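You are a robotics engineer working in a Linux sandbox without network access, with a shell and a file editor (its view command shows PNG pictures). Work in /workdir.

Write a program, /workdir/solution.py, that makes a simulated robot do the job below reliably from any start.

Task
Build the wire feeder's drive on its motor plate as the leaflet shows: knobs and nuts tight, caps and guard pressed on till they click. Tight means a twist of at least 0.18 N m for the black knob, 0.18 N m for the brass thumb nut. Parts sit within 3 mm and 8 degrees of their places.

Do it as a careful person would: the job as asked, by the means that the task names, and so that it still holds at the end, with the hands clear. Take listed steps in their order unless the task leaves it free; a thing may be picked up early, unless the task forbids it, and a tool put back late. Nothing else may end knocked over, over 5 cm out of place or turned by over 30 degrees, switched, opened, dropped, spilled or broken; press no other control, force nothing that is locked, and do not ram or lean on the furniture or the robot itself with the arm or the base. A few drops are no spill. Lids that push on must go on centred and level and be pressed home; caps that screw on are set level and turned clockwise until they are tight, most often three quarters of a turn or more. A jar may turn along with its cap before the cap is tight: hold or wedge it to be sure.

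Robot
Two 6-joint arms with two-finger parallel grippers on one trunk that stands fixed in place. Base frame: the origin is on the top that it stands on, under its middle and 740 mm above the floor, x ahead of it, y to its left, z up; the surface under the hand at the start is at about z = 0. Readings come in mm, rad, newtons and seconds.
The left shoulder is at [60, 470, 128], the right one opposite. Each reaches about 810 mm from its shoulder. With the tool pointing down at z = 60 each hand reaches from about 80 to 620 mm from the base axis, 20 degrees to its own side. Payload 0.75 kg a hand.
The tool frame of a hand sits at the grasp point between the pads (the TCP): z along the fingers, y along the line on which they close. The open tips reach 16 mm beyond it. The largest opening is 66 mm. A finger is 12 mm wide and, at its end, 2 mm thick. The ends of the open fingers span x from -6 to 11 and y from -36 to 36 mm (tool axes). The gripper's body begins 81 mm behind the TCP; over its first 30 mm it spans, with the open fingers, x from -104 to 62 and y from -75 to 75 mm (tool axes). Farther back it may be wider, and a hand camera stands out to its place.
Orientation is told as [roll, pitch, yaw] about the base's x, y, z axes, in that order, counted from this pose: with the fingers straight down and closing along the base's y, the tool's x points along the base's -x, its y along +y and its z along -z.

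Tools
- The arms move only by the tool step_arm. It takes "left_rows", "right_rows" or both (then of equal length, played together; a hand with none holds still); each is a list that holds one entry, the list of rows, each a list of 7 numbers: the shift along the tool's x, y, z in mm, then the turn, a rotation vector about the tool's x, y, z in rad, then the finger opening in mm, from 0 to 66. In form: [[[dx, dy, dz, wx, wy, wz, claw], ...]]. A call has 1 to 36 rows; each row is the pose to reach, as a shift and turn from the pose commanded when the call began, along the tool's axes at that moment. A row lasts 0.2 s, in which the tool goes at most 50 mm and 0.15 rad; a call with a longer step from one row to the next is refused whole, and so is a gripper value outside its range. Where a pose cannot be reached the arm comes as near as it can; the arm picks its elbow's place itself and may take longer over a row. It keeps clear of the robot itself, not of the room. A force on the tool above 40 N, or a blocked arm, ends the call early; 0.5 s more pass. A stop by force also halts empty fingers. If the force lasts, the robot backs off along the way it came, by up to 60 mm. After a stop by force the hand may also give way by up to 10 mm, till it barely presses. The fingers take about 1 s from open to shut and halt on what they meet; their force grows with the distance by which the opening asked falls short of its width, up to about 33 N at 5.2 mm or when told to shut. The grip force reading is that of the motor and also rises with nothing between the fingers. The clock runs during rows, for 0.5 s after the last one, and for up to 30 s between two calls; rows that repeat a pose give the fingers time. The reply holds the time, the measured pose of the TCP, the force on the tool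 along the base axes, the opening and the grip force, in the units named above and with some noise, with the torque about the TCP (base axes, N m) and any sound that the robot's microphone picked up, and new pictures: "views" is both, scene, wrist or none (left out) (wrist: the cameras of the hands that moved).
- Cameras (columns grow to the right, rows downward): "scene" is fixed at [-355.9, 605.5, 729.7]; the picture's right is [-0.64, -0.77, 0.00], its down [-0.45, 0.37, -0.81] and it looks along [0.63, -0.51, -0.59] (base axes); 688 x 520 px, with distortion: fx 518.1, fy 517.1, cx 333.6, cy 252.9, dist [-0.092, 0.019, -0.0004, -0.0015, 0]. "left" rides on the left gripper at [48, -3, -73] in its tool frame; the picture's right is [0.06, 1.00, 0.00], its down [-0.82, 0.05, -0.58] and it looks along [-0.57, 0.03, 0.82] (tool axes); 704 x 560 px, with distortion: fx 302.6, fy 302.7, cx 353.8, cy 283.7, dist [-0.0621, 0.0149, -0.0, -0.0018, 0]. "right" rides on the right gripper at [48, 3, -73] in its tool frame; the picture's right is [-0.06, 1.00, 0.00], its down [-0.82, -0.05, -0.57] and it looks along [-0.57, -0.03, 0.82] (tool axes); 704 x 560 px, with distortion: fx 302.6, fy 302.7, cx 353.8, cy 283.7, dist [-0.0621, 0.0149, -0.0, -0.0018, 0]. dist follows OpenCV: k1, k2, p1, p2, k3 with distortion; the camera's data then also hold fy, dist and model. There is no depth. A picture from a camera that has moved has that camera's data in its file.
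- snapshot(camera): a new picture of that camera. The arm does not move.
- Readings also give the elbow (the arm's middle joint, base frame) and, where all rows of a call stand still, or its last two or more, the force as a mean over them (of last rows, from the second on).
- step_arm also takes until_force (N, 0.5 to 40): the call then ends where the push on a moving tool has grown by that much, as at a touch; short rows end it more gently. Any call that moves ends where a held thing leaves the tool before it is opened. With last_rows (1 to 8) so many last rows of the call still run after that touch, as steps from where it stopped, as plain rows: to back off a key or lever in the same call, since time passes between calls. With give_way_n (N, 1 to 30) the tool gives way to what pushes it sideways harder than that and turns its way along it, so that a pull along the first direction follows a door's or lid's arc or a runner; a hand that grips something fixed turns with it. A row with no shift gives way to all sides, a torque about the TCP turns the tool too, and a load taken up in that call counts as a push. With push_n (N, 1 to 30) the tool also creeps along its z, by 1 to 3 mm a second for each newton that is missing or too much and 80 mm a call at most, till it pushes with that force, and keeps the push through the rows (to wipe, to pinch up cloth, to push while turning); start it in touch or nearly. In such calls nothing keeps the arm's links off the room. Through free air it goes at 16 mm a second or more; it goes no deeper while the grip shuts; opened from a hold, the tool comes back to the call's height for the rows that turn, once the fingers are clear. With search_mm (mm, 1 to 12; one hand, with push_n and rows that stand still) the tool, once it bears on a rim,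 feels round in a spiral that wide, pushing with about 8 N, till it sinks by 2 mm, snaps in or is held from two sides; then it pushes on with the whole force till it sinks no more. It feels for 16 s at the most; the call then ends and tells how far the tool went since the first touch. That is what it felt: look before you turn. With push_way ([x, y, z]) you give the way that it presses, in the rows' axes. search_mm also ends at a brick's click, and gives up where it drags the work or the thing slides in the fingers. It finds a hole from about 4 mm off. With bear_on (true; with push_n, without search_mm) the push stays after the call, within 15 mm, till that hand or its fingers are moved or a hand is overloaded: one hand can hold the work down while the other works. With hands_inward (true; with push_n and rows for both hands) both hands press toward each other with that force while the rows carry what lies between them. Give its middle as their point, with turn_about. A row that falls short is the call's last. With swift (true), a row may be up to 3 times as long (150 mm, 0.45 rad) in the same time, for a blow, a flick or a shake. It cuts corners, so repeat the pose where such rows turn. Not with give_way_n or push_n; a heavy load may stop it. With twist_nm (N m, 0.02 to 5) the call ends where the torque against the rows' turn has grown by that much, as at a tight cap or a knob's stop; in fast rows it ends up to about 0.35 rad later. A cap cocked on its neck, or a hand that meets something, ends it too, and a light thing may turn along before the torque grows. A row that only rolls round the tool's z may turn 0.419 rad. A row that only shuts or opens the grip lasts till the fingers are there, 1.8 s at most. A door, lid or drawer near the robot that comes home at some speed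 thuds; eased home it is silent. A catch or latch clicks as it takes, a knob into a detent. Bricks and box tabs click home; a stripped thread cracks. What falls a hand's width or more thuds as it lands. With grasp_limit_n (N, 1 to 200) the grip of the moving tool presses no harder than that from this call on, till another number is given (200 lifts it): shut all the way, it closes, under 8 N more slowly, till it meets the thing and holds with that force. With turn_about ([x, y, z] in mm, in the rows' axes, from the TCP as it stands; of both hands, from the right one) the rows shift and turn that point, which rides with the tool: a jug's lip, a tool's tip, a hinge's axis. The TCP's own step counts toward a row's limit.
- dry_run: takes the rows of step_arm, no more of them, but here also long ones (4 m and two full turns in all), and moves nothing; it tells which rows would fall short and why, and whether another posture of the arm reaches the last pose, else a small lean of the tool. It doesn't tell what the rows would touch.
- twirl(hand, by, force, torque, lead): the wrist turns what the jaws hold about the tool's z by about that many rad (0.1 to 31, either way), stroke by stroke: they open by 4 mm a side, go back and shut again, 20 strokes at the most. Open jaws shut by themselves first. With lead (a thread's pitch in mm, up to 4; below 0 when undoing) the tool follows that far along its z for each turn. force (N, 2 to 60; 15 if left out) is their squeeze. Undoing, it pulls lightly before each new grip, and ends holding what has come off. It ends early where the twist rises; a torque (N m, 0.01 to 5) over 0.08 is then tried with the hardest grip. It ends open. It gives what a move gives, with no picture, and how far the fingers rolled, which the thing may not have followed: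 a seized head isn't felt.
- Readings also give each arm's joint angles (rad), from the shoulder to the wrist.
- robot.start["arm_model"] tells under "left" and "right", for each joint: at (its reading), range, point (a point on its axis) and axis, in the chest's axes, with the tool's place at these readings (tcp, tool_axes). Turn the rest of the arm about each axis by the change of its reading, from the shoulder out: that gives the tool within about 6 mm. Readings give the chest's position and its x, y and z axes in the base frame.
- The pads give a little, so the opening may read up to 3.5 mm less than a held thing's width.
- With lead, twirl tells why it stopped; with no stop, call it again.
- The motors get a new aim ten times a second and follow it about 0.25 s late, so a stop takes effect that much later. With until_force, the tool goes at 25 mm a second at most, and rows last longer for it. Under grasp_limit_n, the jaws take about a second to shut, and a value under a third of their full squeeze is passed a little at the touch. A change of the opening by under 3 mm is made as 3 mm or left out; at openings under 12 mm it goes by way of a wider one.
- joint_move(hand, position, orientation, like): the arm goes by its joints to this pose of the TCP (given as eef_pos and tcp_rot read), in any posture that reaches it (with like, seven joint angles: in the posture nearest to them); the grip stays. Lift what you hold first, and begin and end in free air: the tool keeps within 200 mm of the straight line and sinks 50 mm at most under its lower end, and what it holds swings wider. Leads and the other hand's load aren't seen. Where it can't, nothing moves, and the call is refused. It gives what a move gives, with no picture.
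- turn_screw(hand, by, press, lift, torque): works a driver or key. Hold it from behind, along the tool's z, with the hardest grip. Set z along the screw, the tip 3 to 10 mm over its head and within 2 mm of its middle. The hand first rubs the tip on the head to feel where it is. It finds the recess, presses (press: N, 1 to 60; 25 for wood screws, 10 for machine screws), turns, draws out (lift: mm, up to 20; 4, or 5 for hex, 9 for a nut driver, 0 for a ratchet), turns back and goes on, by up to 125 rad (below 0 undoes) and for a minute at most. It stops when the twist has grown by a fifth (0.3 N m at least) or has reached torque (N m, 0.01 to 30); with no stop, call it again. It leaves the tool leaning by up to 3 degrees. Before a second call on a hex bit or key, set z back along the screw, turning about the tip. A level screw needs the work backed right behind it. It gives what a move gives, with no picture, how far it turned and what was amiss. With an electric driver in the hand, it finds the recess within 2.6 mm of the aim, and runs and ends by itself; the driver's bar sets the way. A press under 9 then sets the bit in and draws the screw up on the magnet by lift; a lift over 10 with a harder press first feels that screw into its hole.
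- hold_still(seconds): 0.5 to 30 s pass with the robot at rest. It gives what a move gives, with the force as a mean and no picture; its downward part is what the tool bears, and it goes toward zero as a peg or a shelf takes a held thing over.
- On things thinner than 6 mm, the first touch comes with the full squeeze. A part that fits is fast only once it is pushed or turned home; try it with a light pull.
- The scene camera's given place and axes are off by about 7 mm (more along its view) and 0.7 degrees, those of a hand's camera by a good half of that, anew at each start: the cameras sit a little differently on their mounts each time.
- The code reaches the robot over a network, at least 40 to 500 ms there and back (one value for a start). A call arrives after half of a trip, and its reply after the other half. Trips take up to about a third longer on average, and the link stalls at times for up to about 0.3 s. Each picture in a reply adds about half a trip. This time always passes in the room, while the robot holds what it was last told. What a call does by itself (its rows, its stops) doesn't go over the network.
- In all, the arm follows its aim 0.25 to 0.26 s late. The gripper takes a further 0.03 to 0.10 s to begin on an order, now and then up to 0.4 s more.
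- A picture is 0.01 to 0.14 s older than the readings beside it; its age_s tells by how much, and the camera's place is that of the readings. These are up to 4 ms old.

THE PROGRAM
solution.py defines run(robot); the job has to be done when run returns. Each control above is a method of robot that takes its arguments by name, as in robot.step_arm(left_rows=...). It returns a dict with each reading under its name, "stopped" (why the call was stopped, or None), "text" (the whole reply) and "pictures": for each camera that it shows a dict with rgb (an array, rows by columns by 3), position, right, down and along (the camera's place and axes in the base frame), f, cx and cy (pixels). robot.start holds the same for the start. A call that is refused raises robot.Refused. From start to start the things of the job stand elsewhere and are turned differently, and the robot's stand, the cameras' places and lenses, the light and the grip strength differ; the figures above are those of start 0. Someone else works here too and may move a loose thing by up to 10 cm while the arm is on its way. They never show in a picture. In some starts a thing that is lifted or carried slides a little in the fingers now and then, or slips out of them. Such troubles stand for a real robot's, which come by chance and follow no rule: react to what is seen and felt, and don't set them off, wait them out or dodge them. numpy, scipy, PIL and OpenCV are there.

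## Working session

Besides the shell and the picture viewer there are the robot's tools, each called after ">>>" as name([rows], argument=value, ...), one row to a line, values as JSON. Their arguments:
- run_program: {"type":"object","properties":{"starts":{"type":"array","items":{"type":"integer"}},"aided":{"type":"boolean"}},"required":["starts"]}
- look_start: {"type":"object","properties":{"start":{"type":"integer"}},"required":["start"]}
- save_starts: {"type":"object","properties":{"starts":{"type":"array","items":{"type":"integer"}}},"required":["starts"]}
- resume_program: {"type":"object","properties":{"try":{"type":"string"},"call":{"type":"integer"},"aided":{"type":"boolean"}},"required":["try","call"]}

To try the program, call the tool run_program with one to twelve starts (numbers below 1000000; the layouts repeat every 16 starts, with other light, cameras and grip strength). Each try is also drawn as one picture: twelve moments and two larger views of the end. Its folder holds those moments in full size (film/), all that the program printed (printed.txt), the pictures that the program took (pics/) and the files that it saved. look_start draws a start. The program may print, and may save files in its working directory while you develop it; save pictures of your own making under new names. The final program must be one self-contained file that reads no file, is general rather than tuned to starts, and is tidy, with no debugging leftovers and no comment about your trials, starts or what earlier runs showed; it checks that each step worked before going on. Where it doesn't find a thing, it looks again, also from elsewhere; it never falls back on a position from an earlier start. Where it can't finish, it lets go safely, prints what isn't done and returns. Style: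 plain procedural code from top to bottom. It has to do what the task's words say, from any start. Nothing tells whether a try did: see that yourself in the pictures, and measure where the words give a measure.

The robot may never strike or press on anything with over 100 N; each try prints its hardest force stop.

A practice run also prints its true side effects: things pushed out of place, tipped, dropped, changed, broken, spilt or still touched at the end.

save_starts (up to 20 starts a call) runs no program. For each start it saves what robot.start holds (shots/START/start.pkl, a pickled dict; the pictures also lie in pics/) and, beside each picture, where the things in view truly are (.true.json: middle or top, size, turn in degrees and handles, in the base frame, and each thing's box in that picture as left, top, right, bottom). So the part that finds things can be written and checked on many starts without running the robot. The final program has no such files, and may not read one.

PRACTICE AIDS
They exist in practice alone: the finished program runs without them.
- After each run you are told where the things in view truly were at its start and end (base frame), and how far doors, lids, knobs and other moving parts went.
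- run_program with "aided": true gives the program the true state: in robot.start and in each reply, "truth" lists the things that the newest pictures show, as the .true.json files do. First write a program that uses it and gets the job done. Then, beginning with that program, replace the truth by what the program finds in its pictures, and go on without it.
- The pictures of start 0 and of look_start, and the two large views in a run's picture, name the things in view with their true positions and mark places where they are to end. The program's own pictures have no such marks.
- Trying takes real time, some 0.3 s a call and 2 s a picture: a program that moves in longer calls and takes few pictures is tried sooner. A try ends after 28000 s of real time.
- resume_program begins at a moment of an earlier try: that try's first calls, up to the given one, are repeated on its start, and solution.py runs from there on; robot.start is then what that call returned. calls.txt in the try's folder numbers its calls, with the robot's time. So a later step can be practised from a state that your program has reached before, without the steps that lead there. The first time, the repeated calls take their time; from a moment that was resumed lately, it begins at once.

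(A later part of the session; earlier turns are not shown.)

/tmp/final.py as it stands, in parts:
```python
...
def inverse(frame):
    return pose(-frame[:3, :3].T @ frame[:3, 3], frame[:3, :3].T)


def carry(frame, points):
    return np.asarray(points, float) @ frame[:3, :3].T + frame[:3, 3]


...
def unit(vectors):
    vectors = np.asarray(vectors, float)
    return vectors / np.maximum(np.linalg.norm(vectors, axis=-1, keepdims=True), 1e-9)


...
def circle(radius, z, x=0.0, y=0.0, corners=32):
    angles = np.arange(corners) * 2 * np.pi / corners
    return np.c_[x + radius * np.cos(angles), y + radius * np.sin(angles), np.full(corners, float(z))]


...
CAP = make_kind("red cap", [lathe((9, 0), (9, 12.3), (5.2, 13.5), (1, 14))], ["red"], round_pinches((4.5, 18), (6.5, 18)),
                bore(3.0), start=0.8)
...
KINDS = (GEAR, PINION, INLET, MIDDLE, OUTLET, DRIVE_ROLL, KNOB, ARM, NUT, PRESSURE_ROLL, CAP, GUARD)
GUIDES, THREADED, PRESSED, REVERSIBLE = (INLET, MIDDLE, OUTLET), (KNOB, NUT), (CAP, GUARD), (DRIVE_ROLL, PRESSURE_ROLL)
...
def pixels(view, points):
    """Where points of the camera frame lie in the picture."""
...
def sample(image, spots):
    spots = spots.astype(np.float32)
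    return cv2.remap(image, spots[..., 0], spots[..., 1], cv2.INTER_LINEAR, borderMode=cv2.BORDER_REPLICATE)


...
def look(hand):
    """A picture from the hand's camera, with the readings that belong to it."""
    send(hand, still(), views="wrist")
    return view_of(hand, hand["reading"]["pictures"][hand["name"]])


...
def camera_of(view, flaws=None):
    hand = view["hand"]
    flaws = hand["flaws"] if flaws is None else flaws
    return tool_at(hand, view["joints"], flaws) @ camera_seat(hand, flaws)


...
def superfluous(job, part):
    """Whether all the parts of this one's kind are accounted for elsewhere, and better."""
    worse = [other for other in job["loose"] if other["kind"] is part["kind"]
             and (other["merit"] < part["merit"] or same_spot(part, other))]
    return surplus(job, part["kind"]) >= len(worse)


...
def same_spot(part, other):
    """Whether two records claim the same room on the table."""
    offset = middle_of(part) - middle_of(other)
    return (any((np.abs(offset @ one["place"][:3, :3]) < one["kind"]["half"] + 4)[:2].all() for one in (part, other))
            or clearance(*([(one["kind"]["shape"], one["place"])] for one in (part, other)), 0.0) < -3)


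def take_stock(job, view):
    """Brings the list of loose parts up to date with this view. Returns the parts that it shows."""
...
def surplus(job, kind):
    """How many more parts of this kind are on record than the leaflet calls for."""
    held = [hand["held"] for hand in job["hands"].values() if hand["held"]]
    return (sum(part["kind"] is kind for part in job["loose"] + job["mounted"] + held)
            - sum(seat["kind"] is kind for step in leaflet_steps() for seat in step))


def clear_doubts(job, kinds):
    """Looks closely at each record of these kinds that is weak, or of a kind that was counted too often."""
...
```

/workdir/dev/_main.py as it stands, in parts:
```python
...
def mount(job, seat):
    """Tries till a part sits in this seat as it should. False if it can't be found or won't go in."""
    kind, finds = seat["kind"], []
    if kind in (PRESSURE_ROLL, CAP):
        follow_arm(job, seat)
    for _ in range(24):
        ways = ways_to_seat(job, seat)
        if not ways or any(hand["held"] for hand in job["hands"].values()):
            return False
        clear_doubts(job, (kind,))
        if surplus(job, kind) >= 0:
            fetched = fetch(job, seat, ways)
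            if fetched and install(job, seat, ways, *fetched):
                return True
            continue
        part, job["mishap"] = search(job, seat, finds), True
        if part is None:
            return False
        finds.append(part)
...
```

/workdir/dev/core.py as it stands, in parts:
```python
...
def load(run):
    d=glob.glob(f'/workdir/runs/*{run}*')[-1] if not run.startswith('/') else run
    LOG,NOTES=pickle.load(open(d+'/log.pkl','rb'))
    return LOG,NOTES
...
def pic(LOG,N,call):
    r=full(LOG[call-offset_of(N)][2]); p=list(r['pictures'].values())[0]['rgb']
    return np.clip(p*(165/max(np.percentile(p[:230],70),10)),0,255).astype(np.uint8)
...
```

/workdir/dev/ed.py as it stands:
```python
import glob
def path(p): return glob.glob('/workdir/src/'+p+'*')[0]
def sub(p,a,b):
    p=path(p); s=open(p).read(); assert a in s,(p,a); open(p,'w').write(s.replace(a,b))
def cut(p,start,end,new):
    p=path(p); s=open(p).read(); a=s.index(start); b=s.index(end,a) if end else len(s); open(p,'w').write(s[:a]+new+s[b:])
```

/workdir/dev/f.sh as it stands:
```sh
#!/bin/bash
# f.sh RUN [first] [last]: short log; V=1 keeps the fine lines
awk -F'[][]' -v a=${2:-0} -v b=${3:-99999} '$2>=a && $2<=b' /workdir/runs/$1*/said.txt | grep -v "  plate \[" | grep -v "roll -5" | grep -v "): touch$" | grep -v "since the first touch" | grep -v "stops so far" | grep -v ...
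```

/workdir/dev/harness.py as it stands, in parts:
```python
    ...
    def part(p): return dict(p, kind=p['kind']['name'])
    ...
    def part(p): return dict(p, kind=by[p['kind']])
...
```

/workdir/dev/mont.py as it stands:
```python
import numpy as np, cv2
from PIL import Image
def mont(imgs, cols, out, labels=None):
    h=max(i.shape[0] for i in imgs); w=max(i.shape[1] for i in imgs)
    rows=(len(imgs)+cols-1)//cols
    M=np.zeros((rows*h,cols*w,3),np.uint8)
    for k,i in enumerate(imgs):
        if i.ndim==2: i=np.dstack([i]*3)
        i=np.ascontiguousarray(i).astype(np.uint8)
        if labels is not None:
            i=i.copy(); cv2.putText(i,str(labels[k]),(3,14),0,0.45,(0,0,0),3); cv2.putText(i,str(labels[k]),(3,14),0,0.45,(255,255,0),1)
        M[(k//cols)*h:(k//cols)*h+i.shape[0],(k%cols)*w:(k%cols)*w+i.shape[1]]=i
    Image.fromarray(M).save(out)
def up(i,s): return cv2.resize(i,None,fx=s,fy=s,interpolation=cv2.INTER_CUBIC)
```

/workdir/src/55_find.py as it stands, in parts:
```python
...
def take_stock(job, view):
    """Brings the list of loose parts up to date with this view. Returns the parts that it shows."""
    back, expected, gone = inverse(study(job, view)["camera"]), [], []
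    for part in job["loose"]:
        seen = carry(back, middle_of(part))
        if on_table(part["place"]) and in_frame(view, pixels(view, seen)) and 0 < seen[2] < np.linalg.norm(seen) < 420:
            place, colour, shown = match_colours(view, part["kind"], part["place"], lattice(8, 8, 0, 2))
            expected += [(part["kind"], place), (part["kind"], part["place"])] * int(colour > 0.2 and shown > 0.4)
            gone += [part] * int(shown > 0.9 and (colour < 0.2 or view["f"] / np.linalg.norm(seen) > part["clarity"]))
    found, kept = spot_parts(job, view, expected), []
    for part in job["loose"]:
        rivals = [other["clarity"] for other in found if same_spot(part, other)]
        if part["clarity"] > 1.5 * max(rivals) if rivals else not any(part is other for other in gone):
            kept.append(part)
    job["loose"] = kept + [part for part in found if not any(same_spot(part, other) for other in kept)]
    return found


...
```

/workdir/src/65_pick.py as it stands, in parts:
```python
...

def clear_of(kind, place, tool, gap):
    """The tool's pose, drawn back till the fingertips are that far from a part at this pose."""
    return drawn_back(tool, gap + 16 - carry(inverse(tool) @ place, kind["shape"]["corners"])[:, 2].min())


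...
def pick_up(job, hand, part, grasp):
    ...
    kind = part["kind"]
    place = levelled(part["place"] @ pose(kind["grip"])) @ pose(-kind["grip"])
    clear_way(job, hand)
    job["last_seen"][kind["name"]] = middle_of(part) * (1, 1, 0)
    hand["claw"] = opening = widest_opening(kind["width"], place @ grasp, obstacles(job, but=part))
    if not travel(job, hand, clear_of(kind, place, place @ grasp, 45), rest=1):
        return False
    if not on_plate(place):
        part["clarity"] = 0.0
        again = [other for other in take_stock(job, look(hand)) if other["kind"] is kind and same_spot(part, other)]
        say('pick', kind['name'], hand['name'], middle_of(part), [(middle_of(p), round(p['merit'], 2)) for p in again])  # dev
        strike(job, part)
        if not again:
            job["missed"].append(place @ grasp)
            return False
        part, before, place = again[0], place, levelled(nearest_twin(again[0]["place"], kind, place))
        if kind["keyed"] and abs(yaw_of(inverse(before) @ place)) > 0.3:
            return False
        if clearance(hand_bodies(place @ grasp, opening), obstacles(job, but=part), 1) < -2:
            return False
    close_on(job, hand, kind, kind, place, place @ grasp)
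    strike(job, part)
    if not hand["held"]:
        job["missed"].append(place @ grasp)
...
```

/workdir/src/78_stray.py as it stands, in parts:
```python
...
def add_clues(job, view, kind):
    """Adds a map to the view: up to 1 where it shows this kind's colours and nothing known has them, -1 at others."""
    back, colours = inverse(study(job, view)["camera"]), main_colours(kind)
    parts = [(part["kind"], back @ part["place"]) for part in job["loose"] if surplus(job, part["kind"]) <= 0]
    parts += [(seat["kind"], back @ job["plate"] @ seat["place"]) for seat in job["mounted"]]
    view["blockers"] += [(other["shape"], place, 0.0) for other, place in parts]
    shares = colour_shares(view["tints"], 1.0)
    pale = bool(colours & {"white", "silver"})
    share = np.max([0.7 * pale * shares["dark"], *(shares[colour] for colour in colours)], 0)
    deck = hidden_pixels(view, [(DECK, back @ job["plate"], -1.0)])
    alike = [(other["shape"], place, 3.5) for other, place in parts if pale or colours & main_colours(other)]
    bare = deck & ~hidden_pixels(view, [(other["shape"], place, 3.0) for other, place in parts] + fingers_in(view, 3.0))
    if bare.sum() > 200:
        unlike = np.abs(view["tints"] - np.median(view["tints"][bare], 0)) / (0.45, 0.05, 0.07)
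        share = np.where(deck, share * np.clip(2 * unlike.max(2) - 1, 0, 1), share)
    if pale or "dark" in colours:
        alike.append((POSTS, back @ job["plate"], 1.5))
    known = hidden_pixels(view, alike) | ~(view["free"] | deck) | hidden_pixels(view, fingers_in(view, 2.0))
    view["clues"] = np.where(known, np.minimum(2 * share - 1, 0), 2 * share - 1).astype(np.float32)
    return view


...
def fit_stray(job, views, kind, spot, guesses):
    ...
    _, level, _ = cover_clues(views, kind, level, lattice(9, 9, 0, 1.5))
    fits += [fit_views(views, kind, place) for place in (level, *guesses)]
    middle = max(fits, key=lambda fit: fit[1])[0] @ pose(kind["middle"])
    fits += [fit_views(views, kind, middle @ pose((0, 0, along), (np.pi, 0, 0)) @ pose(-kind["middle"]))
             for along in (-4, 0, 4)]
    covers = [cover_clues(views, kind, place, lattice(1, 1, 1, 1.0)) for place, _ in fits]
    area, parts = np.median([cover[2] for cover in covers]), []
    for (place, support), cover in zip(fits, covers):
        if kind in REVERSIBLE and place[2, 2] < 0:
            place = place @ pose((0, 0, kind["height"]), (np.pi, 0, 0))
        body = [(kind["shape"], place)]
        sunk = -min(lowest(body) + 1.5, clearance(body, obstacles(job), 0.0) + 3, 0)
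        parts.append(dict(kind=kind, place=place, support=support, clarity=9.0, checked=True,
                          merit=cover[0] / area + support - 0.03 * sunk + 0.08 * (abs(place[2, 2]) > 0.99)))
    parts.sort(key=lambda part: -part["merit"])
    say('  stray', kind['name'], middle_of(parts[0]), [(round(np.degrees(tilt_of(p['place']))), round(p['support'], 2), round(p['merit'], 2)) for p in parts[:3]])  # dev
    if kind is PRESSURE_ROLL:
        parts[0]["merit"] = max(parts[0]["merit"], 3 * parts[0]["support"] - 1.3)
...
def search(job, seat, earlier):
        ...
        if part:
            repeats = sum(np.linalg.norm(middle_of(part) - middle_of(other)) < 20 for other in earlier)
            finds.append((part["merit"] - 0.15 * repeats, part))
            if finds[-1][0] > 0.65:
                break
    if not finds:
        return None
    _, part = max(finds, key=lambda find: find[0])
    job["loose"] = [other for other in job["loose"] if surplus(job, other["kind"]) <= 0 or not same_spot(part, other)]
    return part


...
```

View /workdir/pics/t.png

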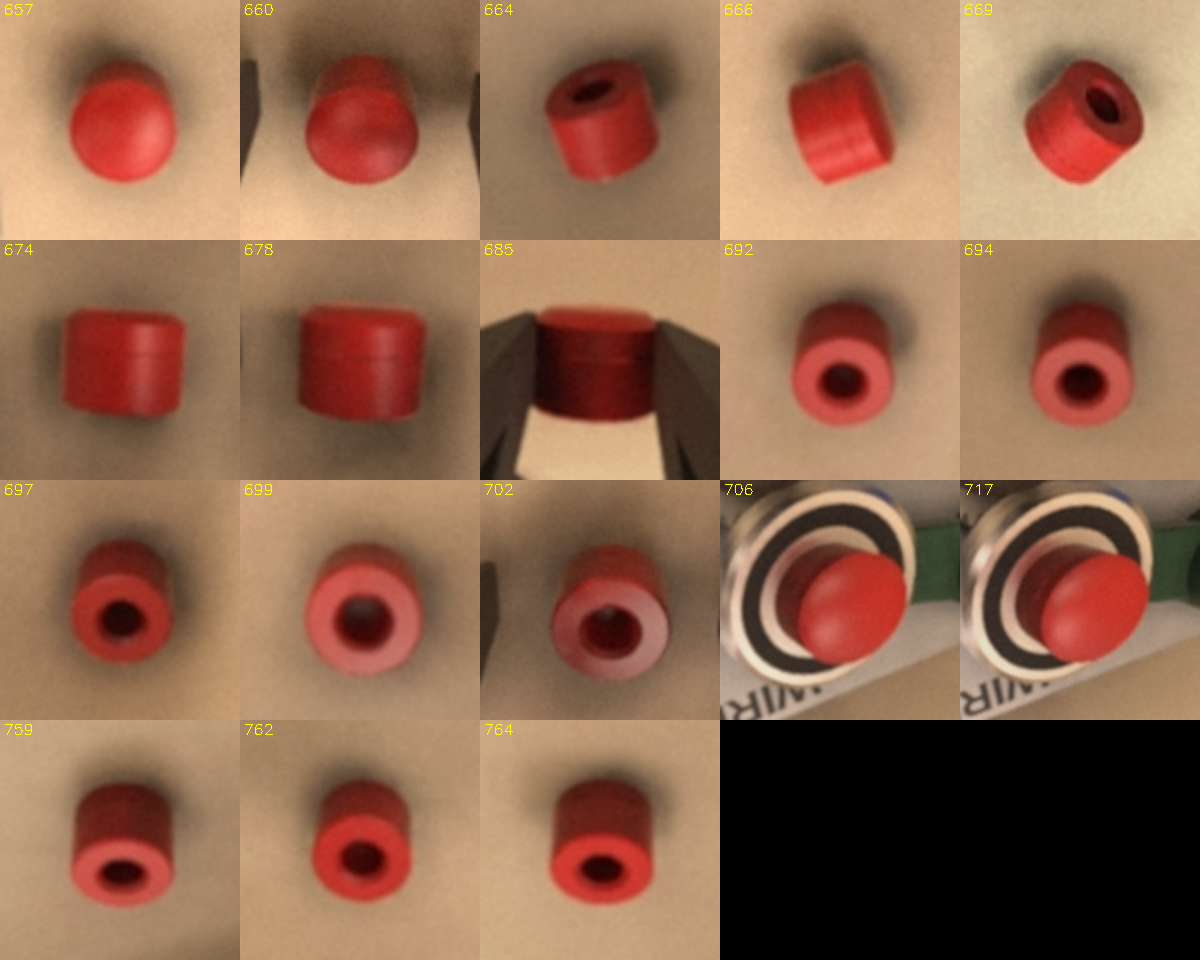

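```bash
cd /workdir/dev && V=1 W=200 ./f.sh 037_start158 165 480 | grep -v relax | grep -v "] width" | head -130
```

```text
[165] held [0.1, 0.2, -0.0, 0.2, 0.7, 0.4] 0.6 0.5
[165] offset [1.3 0.5 13.5 0.6 -1.0 -0.2]
[167] lined [0.2 0.3 13.9]
[168] down [-0.2 -0.9 -1.8] [-1.1, 1.4, -2.2]
[169] held [0.1, 0.2, -0.4, 0.0, 0.4, 0.2] 0.5 0.5
[169] offset [-0.7 -0.0 -1.3 -0.1 -0.0 0.1]
[173] examine brass outlet guide [-0.0, 0.4, -0.1, 0.2, -0.1, 1.7, 0.5] [0.6, 0.3, 1.7, -0.1, -0.4, 1.8, 0.5] [1.6, 1.8, 0.8, 5.4, -5.0, 0.8, 0.4]
[173] mounted? brass outlet guide True True
[180] search yellow drive roll [136. 267.7 10. ]
[189] stray yellow drive roll [136.6 265.7 12.0] [60, 0.3, 0.9, 53, 0.3, 0.9, 81, 0.3, 0.9]
[189] rescue yellow drive roll -0.8 'left', [0., 0., 6.], 37.4, 0.3
[193] above [0. 0. 0.] False
[196] at grip [0.3 -0.6 -0.1] 0.1
[199] held [0.9, 0.0, 0.3, 0.0, -0.4, 0.0] 0.1 0.1
[199] slid? [-5.7, 0.2, 2.7, 0.1, -13.1, 0.0] 0.1 SLID
[199] put_down left [139.8 159.4 1.6 -0.0 0.0 1.5] 0.1 0.8
[201] down [1.1 -1.8 6.1] [0.0, -1.9, 2.9]
[204] search yellow drive roll [141.2 158.1 10. ]
[211] stray yellow drive roll [139.9 147.1 10.1] [22, 0.3, 0.9, 23, 0.3, 0.9, 34, 0.3, 0.9]
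[211] rescue yellow drive roll 0.2 'left', [0., 0., 6.], 37.4, 0.3
[214] above [0. 0. 0.] False
[216] at grip [0.0 -0.7 0.7] 0.1
[219] held [-0.5, -0.0, -0.1, 0.0, -0.1, -0.0] 0.1 0.1
[219] slid? [1.0, -0.4, -1.6, -0.2, 42.1, 0.1] 0.2 SLID
[219] put_down left [140. 100. 0. -0. -0. -1.5] 0.0 0.7
[220] TEXT ["left hand out of reach, approached as far as the arm can: row 9 row 9: the arm can't take that pose from this posture; short by 5.0 mm and 0.07 rad"]
[221] down [5.3 -6.5 13.9] [2.3, -2.4, 2.8]
[224] search yellow drive roll [145.4 94.0 10. ]
[231] stray yellow drive roll [147.2 94.3 8.3] [15, 0.4, 1.0, 20, 0.4, 1.0, 32, 0.3, 0.9]
[231] rescue yellow drive roll 0.2 'left', [0., 0., 6.], 37.4, 0.2
[236] above [0. 0. 0.] False
[238] at grip [0.2 0.0 -0.7] 0.1
[241] held [0.1, -0.0, -0.5, -0.0, -0.7, 0.0] 0.0 0.1
[241] slid? [-2.1, -0.4, 4.0, -0.7, 42.3, 0.2] 0.2 SLID
[241] put_down left [140. 100. 0. 0. 0. 1.5] 0.0 0.7
[243] down [1.6 -1.1 9.3] [0.7, -1.7, 1.8]
[246] shift right
[250] pick yellow drive roll right [318.5 -118.3 5.4] [[319.7, -118.0, 5.5], 1.0]
[253] at grip [-1.2 0.5 -1.5] 0.8
[256] held [0.3, -0.1, 0.1, 0.2, 0.4, 0.0] 0.8 0.8
[256] put_down right [140. 0. 0. 0. 0. 0.5] 0.0 0.0
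[258] down [2.7 1.2 4.7] [0.2, 0.2, 0.0]
[261] direct left 0.7 0.2
[264] pick yellow drive roll left [142.7 1.3 6. ] [[141.5, 0.1 , 6.0], 0.9]
[267] at grip [0.8 0.4 -1.0] 0.8
[271] held [0.3, 0.2, 0.0, 0.1, 0.1, -0.0] 0.8 0.8
[271] offset [1.5 -0.4 32.4 -0.0 0.0 0.0]
[273] lined [-0.3 0.0 29.8]
[274] down [0.0 -1.2 -0.5] [-1.2, 0.7, 1.7]
[275] held [-0.1, 0.0, 0.1, 0.1, 0.1, -0.0] 0.7 0.8
[275] slid? [-0.1, -0.0, 0.2, 0.2, 0.0, -0.0] 0.7 
[275] offset [-0.3 -1.3 -0.7 0.0 0.0 0.2]
[279] examine yellow drive roll [0.1, -1.3, -0.9, -0.1, -0.1, 0.0, 0.8] [0.1, -1.2, -0.6, 0.2, -0.1, 0.0, 0.8] [0.0, -0.1, 0.2, 5.5, 0.2, 0.0, 0.6]
[279] mounted? yellow drive roll True True
[281] examine black middle guide [0.0, 0.5, -0.5, -0.3, 0.9, 1.2, 0.6] [0.3, -0.9, 1.7, -0.2, 0.2, 1.0, 0.6] [0.1, 1.5, 1.2, 7.2, 0.5, 0.8, 0.5]
[283] examine black middle guide [0.0, -0.0, -0.1, 0.8, -0.2, 0.5, 0.7] [0.8, 0.4, 1.3, 0.5, -0.5, 1.2, 0.6] [3.1, 2.5, 2.3, 4.9, -5.5, 0.7, 0.5]
[285] examine blue inlet guide [-0.8, 0.3, -0.0, 0.6, 0.4, 0.0, 0.6] [-1.2, 0.5, 0.9, 0.1, 0.6, -0.1, 0.6] [0.2, -0.7, 1.9, -4.8, -4.6, 1.4, 0.5]
[287] examine blue inlet guide [-0.6, -0.4, -0.8, 0.6, -0.4, 0.5, 0.7] [-0.8, 0.8, 1.2, 0.3, 0.5, 0.0, 0.6] [-0.7, -1.7, 0.9, -8.0, 0.1, 0.1, 0.6]
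[291] examine brass outlet guide [0.7, 0.8, 0.5, 0.6, 0.5, 0.3, 0.6] [0.1, 0.9, 1.4, 0.5, 0.6, 0.2, 0.6] [-2.1, -1.0, 2.2, -4.9, 5.4, -0.4, 0.4]
[293] examine brass outlet guide [1.3, 0.7, -0.5, -0.7, 0.2, 1.0, 0.6] [0.1, 0.1, 1.6, -0.3, 0.5, 1.2, 0.5] [-1.2, -1.2, 1.5, -4.6, 5.1, 2.4, 0.5]
[295] look_at right [114.1 -243.4 5.6 ] ['black knob', [118.0, -209.0], 1.1]
[295] search yellow drive roll [258.5 126.7 60. ]
[302] stray yellow drive roll [257.0 135.6 55.9] [14, 0.6, 0.6, 35, 0.5, 0.5, 67, 0.4, 0.4]
[302] rescue yellow drive roll -inf None
[302] search yellow drive roll [257.0 135.6 60. ]
[316] stray yellow drive roll [151.2 110.6 8.9] [40, 0.4, 1.0, 51, 0.4, 1.0, 49, 0.4, 0.9]
[316] rescue yellow drive roll -0.1 'left', [0., 0., 6.], 37.4, 0.3
[319] above [0. 0. 0.] False
[322] at grip [-2.6 0.4 -0.9] 0.1
[326] at grip [1.2 0.4 0.6] 0.1
[329] held [0.0, 0.2, -0.6, 0.1, 0.0, 0.0] 0.1 0.1
[329] slid? [-10.3, 0.3, 3.6, 0.1, -39.7, 0.0] 0.1 SLID
[329] put_down left [140. 140. 0. 0. 0. 1.0] 0.0 1.0
[331] held [0.0, -0.1, -0.0, -0.0, 0.2, 0.0] 0.1 0.1
[331] put_down left [138.2 159.6 4.9 -0.0 0.3 0. ] 0.3 0.7
[333] down [2.7 -1.5 0.7] [-0.1, -0.1, 2.4]
[336] search yellow drive roll [142.7 158.3 10. ]
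[345] stray yellow drive roll [144.2 162.5 8.5] [19, 0.3, 1.0, 16, 0.3, 0.9, 79, 0.4, 0.9]
[345] rescue yellow drive roll 0.1 'left', [0., 0., 6.], 37.4, 0.2
[349] above [0. 0. 0.] False
[355] at grip [0.1 -0.0 -0.0] 0.1
[358] held [0.3, 0.1, 0.3, 0.1, 0.0, 0.0] 0.1 0.1
[358] slid? [-4.3, 0.6, 0.6, -0.9, 34.2, 0.3] 0.2 SLID
[358] put_down left [140. 100. 0. -0. -0. -2.0] 0.0 0.7
[360] held [-0.2, -0.0, -0.2, -0.2, 0.0, 0.0] 0.2 0.1
[360] put_down left [140.1 101.7 4.9 0.2 0.3 -2.0] 0.3 0.4
[362] down [-1.2 -2.5 5.3] [0.1, 0.5, 2.9]
[362] LOST yellow drive roll [138.7 107.4 19.4]
[362] search yellow drive roll [138.7 107.4 10. ]
[374] stray yellow drive roll [135.3 106.6 8.3] [16, 0.4, 1.0, 18, 0.2, 0.8, 32, 0.4, 0.8]
[374] rescue yellow drive roll 0.1 'left', [0., 0., 6.], 37.4, 0.1
[377] above [0. 0. 0.] False
[381] at grip [-1.1 -1.2 -0.0] 0.1
[384] held [0.5, 0.0, 0.1, 0.0, -0.4, 0.0] 0.1 0.1
[384] slid? [-1.8, 0.5, -9.7, 0.2, 7.3, -0.0] 0.1 SLID
[384] put_down left [140. 100. 0. 0. 0. -0.5] 0.0 0.2
[386] down [0.0 -4.2 19.9] [0.2, -0.5, 0.0]
[389] search yellow drive roll [140.1 95.7 10. ]
[396] stray yellow drive roll [139.3 88.7 11.1] [12, 0.3, 1.0, 2, 0.2, 1.0, 77, 0.4, 1.0]
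[396] rescue yellow drive roll 0.3 'left', [0., 0., 6.], 37.4, 0.2
[399] above [0. 0. 0.] False
[403] at grip [-2.3 1.5 -0.2] 0.1
[406] at grip [-0.7 -1.4 -1.3] 0.1
[409] held [-0.2, -0.2, -0.3, -0.1, -0.3, -0.0] 0.0 0.1
[409] slid? [-5.3, 0.0, 2.9, -0.0, -4.1, 0.0] 0.2 SLID
[409] put_down left [140. 120. 0. 0. 0. 1.0] 0.0 0.0
[411] down [1.2 -0.4 7.6] [0.4, 0.2, 3.6]
[414] search yellow drive roll [141.3 119.5 10. ]
[421] stray yellow drive roll [138.9 130.7 8.0] [16, 0.3, 1.0, 20, 0.3, 1.0, 5, 0.2, 0.9]
[421] rescue yellow drive roll 0.4 'left', [0., 0., 6.], 37.4, 0.2
[424] above [0. 0. 0.] False
[426] at grip [-1.3 -1.2 0.7] 0.1
[429] held [0.2, 0.0, 0.3, 0.0, 0.1, 0.0] 0.0 0.1
[429] slid? [-6.2, 0.2, -3.3, 0.1, 7.6, -0.0] 0.2 SLID
[429] put_down left [140. 100. 0. 0. 0. 2.0] 0.0 0.0
[431] down [-0.2 -1.5 11.4] [-1.0, 1.0, -0.4]
[437] look_at right [114.4 -250.8 6.2 ] ['black knob', [118.0, -209.0], 1.2]
[437] search yellow drive roll [139.7 98.3 10. ]
[443] stray yellow drive roll [141.8 102.3 10.9] [60, 0.5, 1.0, 64, 0.4, 0.9, 72, 0.5, 0.9]
[450] search yellow drive roll [140. 103.7 10. ]
[458] stray yellow drive roll [139.5 102.4 9.6 ] [36, 0.3, 0.9, 32, 0.3, 0.8, 77, 0.4, 0.8]
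[458] search yellow drive roll [344. 275.7 10. ]
[466] stray yellow drive roll [352.3 281.0 5.8] [0, 0.8, 1.6, 0, 0.8, 1.6, 0, 0.8, 1.6]
[466] direct left 0.7 0.2
[468] pick yellow drive roll left [352.3 281.0 5.8] [[353.1, 280.5, 5.5], 0.9]
[473] search yellow drive roll [352.3 281.0 10. ]
```

```bash
cd /workdir/dev && V=1 W=200 ./f.sh 037_start158 1 90 | grep -v relax | grep -v "] width" | grep -E "look_at|\[0|0\]$" | head -20;  V=1 W=200 ./f.sh 037_start158 466 720 | grep -E "pick|search|stray|rescue|mounted|look_at|LOST|shift|direct"; cat > v1.py <<'EOF'
from core import *
LOG,N=load('037_start158')
cs=[c for c in [*range(174,200),*range(459,473)] if LOG[c][2].get('pictures')]
mont([cv2.resize(pic(LOG,N,c),(352,280)) for c in cs],4,'/workdir/pics/t.png',cs)
EOF
python3 v1.py
```

```text
[59] [268.8 95.7 50. 0. 0. -0.0] [0, 0, 0, 0, 0, 0, 0, 0, 0, 0, 0, 0]
[59] [0, 0, 0, 0, 0, 0, 0, 0, 0, 0, 0, 0]
[75] lined [0.1 0.0 39.4]
[87] at grip [0.4 0.6 0.5] 0.4
[466] stray yellow drive roll [352.3 281.0 5.8] [0, 0.8, 1.6, 0, 0.8, 1.6, 0, 0.8, 1.6]
[466] direct left 0.7 0.2
[468] pick yellow drive roll left [352.3 281.0 5.8] [[353.1, 280.5, 5.5], 0.9]
[473] search yellow drive roll [352.3 281.0 10. ]
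[486] stray yellow drive roll [285.4 267.6 5.2] [0, 0.8, 1.7, 0, 0.8, 1.7, 0, 0.8, 1.7]
[486] direct left 0.7 0.2
[488] pick yellow drive roll left [285.4 267.6 5.2] [[285.5, 267.2, 5.4], 0.9]
[502] mounted? yellow drive roll True True
[516] direct left 1.0 0.5
[519] pick black knob left [140.5 88.9 13.8] [[140.1, 108.1, 13.8], 0.5]
[533] search black knob [141.2 119.7 10. ]
[539] stray black knob [132.7 125.2 11.9] [89, 0.8, 1.7, 89, 0.8, 1.7, 80, 0.6, 1.5]
[539] rescue black knob -1.4 'left', [0. , 0. , 20.5], 26, 0.7
[556] search black knob [120.2 78.4 10. ]
[563] stray black knob [118.4 79.1 14.1 ] [0, 0.8, 1.8, 0, 0.8, 1.8, 0, 0.8, 1.8]
[563] direct left 0.9 0.5
[565] pick black knob left [118.4 79.1 14.1 ] [[118.6, 78.3, 14.3], 0.9]
[621] mounted? black knob True True
[636] shift right
[639] pick black knob right [118.3 -208.8 13.4] [[117.9, -208.8, 14.0], 1.1]
[652] direct left 0.9 0.4
[655] pick black knob left [139.4 -2.8 14. ] [[138.6, -2.4, 14.2], 0.9]
[706] mounted? black knob True True
[706] direct left 0.6 0.4
[708] pick green pressure arm left [242.8 413.6 15.3] [[242.9, 413.6, 15.8], 0.7]
```

View /workdir/pics/t.png

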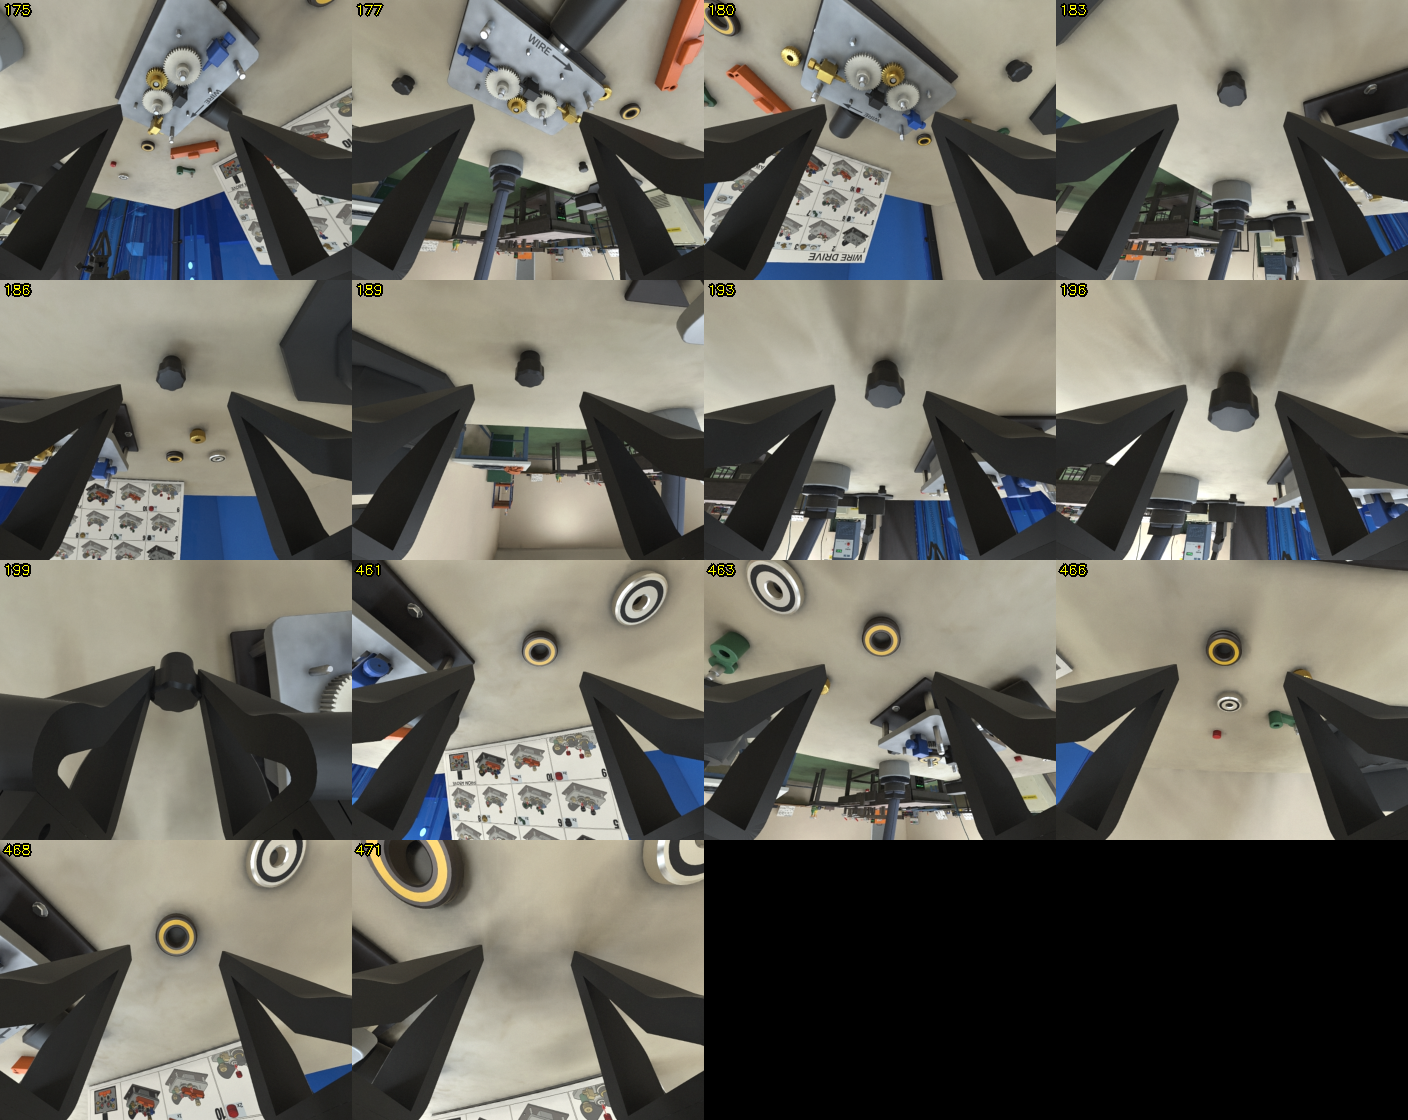

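```bash
cd /workdir/dev && cat > v2.py <<'EOF'
from core import *
LOG,N=load('037_start158')
prev=None
for n,a,k in N:
    if a[0]=='state' and n<300:
        L=[(p['kind'],tuple(p['place'][:2,3].round()),round(p['merit'],2),round(p['clarity'],2)) for p in a[1]['loose']]
        print(n,[l for l in L if l[0] in('black knob','yellow drive roll')], len(L))
EOF
python3 v2.py;  W=200 ./f.sh 037_start158 59 180 | grep -E "pick|put_down|look_at|shift"
```

```text
60 [('black knob', (138.0, 265.0), 1.25, 0.78), ('yellow drive roll', (351.0, 280.0), 0.74, 0.63), ('yellow drive roll', (319.0, -118.0), 0.82, 0.71), ('black knob', (117.0, -210.0), 1.24, 0.78)] 19
82 [('black knob', (138.0, 265.0), 1.25, 0.78), ('yellow drive roll', (351.0, 280.0), 0.74, 0.63), ('yellow drive roll', (319.0, -118.0), 0.82, 0.71), ('black knob', (117.0, -210.0), 1.24, 0.78)] 18
99 [('black knob', (138.0, 265.0), 1.25, 0.78), ('yellow drive roll', (351.0, 280.0), 0.74, 0.63), ('yellow drive roll', (319.0, -118.0), 0.82, 0.71), ('black knob', (117.0, -210.0), 1.17, 1.33)] 17
119 [('black knob', (138.0, 265.0), 1.25, 0.78), ('yellow drive roll', (319.0, -118.0), 0.82, 0.71), ('black knob', (117.0, -210.0), 1.17, 1.33), ('black knob', (357.0, 275.0), 0.4, 0.6)] 16
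137 [('black knob', (138.0, 265.0), 1.25, 0.78), ('yellow drive roll', (319.0, -118.0), 0.82, 0.71), ('black knob', (117.0, -210.0), 1.17, 1.33), ('black knob', (357.0, 275.0), 0.4, 0.6)] 15
154 [('black knob', (138.0, 265.0), 1.25, 0.78), ('yellow drive roll', (319.0, -118.0), 0.82, 0.71), ('black knob', (117.0, -210.0), 1.17, 1.33), ('black knob', (357.0, 275.0), 0.4, 0.6)] 14
174 [('black knob', (138.0, 265.0), 1.25, 0.78), ('yellow drive roll', (319.0, -118.0), 0.82, 0.71), ('black knob', (117.0, -210.0), 1.17, 1.33), ('black knob', (357.0, 275.0), 0.4, 0.6)] 13
294 [('black knob', (357.0, 275.0), 0.4, 0.6), ('black knob', (148.0, 99.0), 0.5, 1.51), ('black knob', (116.0, -211.0), 1.24, 1.04), ('yellow drive roll', (114.0, -243.0), 0.48, 0.94)] 13
[62] pick white gear left [447. 199.5 8.8] [[446.1, 200.0, 11.5], 0.6]
[83] pick white gear left [96.9 -74.2 7.7] [[95.7, -72.6 , 12.6], 0.6]
[100] pick brass pinion left [386.5 213.5 11.6] [[386.0, 213.5, 12.0], 0.8]
[120] pick black middle guide left [487.4 80.2 13.2] [[488.0, 79.9, 14.9], 0.8]
[138] pick blue inlet guide left [465.4 462.7 13.2] [[467.3, 464.4, 14.0], 0.6]
[156] pick brass outlet guide left [231.7 -83.8 13.8] [[231.2, -82.0, 13.4], 1.0]
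```

```bash
cd /workdir/dev && cat > e1.py <<'EOF'
from ed import *
sub('55','''        rivals = [other["clarity"] for other in found if same_spot(part, other)]
''','''        rivals = [other["clarity"] * (1 if other["kind"] is part["kind"] else min(other["merit"] / part["merit"], 1) ** 2)
                  for other in found if same_spot(part, other)]
''')
sub('78','''for part in job["loose"] if surplus(job, part["kind"]) <= 0]''','''for part in job["loose"] if not superfluous(job, part)]''')
sub('78','''if surplus(job, other["kind"]) <= 0 or not same_spot(part, other)]''','''if not (superfluous(job, other) and same_spot(part, other))]''')
sub('90','''        clear_doubts(job, (kind,))
''','''        missing = surplus(job, kind) < 0
        clear_doubts(job, [other for other in KINDS if other is kind or missing and surplus(job, other) > 0])
''')
sub('65','''def clear_of(kind''','''def cap_reversed(views, place):
    """Whether the dark mouth of a cap shows at the other end than this pose has it; its outline hardly tells."""
    votes = 0.0
    for view in views:
        seen = inverse(camera_of(view)) @ place
        for z, sign in ((0, 1), (CAP["height"] - 1, -1)):
            facing = sign * unit(carry(seen, (0, 0, z))) @ seen[:3, 2]
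            middle, rim = (sample(np.float32(view["rgb"][..., 0]), pixels(view, carry(seen, circle(radius, z)))).mean()
                           for radius in (1.5, 6.5))
            votes += sign * max(facing - 0.2, 0) * (0.75 - min(middle / (rim + 1), 1))
    return votes < 0


def clear_of(kind''')
sub('65','''        if not again:
            job["missed"].append(place @ grasp)
            return False
''','''        if not again or kind is CAP and cap_reversed([view], again[0]["place"]):
            job["missed"].append(place @ grasp)
            return False
''')
sub('65','''        part["clarity"] = 0.0
        again = [other for other in take_stock(job, look(hand)) if''','''        part["clarity"], view = 0.0, look(hand)
        again = [other for other in take_stock(job, view) if''')
sub('78','''        if kind in REVERSIBLE and place[2, 2] < 0:
''','''        if kind in REVERSIBLE and place[2, 2] < 0 or kind is CAP and cap_reversed(views, place):
''')
EOF
python3 e1.py; sed -n '/^def sample/,/^$/p' ../src/*.py; cat t9.py | head -40; grep -h "  stray" ../runs/03[1-7]*/said.txt | sed -E 's/^\[[0-9]+\] +stray //' | grep "red cap" | head -60 | cut -c1-120
```

```text
def sample(image, spots):
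    spots = spots.astype(np.float32)
    return cv2.remap(image, spots[..., 0], spots[..., 1], cv2.INTER_LINEAR, borderMode=cv2.BORDER_REPLICATE)

# t9.py OUT: upright / inverted / other merits for all strays of round kinds
import core, st
from core import *
from multiprocessing import Pool
def one(run):
    out=[]
    for n,(call,LOG,off,kind,spot,guesses,place,s) in enumerate(st.strays(run)):
        if kind['keyed'] or kind in REVERSIBLE or (len(sys.argv)>2 and sys.argv[2] not in kind['name']) or (run=='033_start94' and call>1700): continue
        job,views=st.rebuild(call,LOG,off,kind,s)
        got=[]
        core.say=lambda *a: None
        core.note=lambda *a: got.append(sys._getframe(1).f_locals['parts'])
        part=core.fit_stray(job,views,kind,spot,guesses)
        P=got[0]
        if P[0]['merit']<0.7: continue
        def best(f):
            c=[p for p in P if f(np.degrees(tilt_of(p['place'])))]
            return '%.2f s%.2f z%5.1f'%(c[0]['merit'],c[0]['support'],lowest([(kind['shape'],c[0]['place'])])) if c else ' '*17
        v=views[0]; c=pixels(v,carry(inverse(v['camera']),middle_of(P[0]))); r=45
        im=cv2.getRectSubPix(np.clip(v['rgb']*v['gain'],0,255).astype(np.uint8),(2*r,2*r),(float(c[0]),float(c[1])))
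        out.append(('%s %4d %-16s up %s | down %s | side %s'%(run[1:3]+'_'+run[9:],call,kind['name'],best(lambda t:t<25),best(lambda t:t>150),best(lambda t:25<=t<=150)),im))
    return out
runs=sorted(d.split('/')[-1] for d in glob.glob('/workdir/runs/029_*')+glob.glob('/workdir/runs/03[123]_*'))
ims=[]
with Pool(2) as p, open(sys.argv[1],'w') as f:
    for out in p.imap(one,runs):
        for line,im in out:
            print('%2d'%len(ims),line,file=f,flush=True); im=cv2.resize(im,(150,150)); cv2.putText(im,str(len(ims)),(3,16),0,0.55,(255,0,255),2); ims.append(im)
mont(ims,10,'/workdir/pics/t.png')
red cap [ -1.29 251.54   7.06] [(1, (0.7), (0.93), (1.71)), (2, (0.71), (0.91), (1.71)), (3, (0.73), (0.9), (1.71))]
red cap [137.8   90.87   6.49] [(0, (0.69), (0.9), (1.68)), (0, (0.69), (0.91), (1.67)), (81, (0.7), (0.57), (1.27))]
red cap [297.39  41.08   6.57] [(0, (0.74), (0.94), (1.76)), (180, (0.76), (0.67), (1.43)), (91, (0.75), (0.54), (1.28))
red cap [132.89   8.41   7.72] [(1, (0.95), (1.72)), (1, (0.95), (1.72)), (1, (0.94), (1.71))]
red cap [371.26 -21.26   7.17] [(1, (0.91), (1.66)), (0, (0.9), (1.66)), (179, (0.6), (1.36))]
red cap [299.69  17.54   5.95] [(0, (0.93), (1.59)), (0, (0.93), (1.58)), (179, (0.65), (1.28))]
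red cap [318.72  21.28   6.3 ] [(0, (0.94), (1.61)), (1, (0.93), (1.59)), (179, (0.64), (1.3))]
red cap [314.61  18.29   5.72] [(0, (0.93), (1.61)), (3, (0.89), (1.57)), (179, (0.61), (1.23))]
red cap [299.28  15.26   6.37] [(0, (0.96), (1.64)), (180, (0.63), (1.29)), (180, (0.63), (1.29))]
red cap [303.47  17.64   5.61] [(1, (0.93), (1.55)), (6, (0.87), (1.5)), (178, (0.75), (1.34))]
red cap [130.02  25.21   8.44] [(89, (0.85), (1.49)), (89, (0.85), (1.48)), (93, (0.78), (1.42))]
red cap [400.55 256.31   7.65] [(2, (0.84), (1.53)), (1, (0.85), (1.53)), (174, (0.64), (1.35))]
red cap [140.11 101.46   7.35] [(1, (0.91), (1.6)), (1, (0.91), (1.6)), (2, (0.91), (1.59))]
red cap [141.81  82.14   8.14] [(1, (0.9), (1.64)), (180, (0.7), (1.45)), (177, (0.69), (1.45))]
red cap [142.23 104.17   7.23] [(1, (0.92), (1.67)), (179, (0.78), (1.56)), (180, (0.79), (1.55))]
red cap [141.79 104.41   7.5 ] [(1, (0.91), (1.67)), (1, (0.91), (1.65)), (179, (0.77), (1.53))]
red cap [139.87 103.37   8.23] [(2, (0.88), (1.57)), (178, (0.73), (1.43)), (178, (0.73), (1.43))]
red cap [142.01 101.75   6.86] [(0, (0.9), (1.64)), (179, (0.75), (1.5)), (177, (0.75), (1.49))]
red cap [142.3  104.42   7.81] [(0, (0.92), (1.66)), (1, (0.92), (1.66)), (4, (0.88), (1.62))]
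red cap [141.54 102.39   7.53] [(1, (0.9), (1.61)), (2, (0.9), (1.61)), (3, (0.86), (1.58))]
red cap [141.1  101.35   7.85] [(1, (0.88), (1.6)), (2, (0.89), (1.6)), (4, (0.87), (1.59))]
red cap [139.89  99.6    6.7 ] [(1, (0.92), (1.65)), (1, (0.91), (1.64)), (1, (0.91), (1.63))]
red cap [141.72 101.88   7.05] [(1, (0.91), (1.67)), (1, (0.91), (1.67)), (1, (0.9), (1.67))]
red cap [140.74 100.4    7.47] [(1, (0.9), (1.6)), (2, (0.89), (1.58)), (3, (0.88), (1.58))]
red cap [140.65 100.22   7.79] [(1, (0.91), (1.61)), (177, (0.77), (1.5)), (177, (0.77), (1.49))]
red cap [141.64 102.84   6.45] [(1, (0.95), (1.72)), (1, (0.94), (1.72)), (176, (0.82), (1.58))]
red cap [139.26 104.55   7.91] [(2, (0.88), (1.61)), (5, (0.81), (1.56)), (7, (0.79), (1.52))]
red cap [139.37 103.37   7.5 ] [(1, (0.92), (1.6)), (7, (0.82), (1.52)), (178, (0.8), (1.5))]
red cap [140.59 105.06   7.  ] [(1, (0.91), (1.67)), (174, (0.7), (1.48)), (175, (0.7), (1.48))]
red cap [138.59 102.85   6.73] [(1, (0.92), (1.64)), (3, (0.89), (1.62)), (177, (0.76), (1.5))]
red cap [140.09 103.41   7.5 ] [(1, (0.89), (1.59)), (3, (0.86), (1.56)), (178, (0.81), (1.52))]
red cap [140.29 106.08   6.57] [(1, (0.95), (1.75)), (2, (0.91), (1.71)), (177, (0.81), (1.6))]
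```

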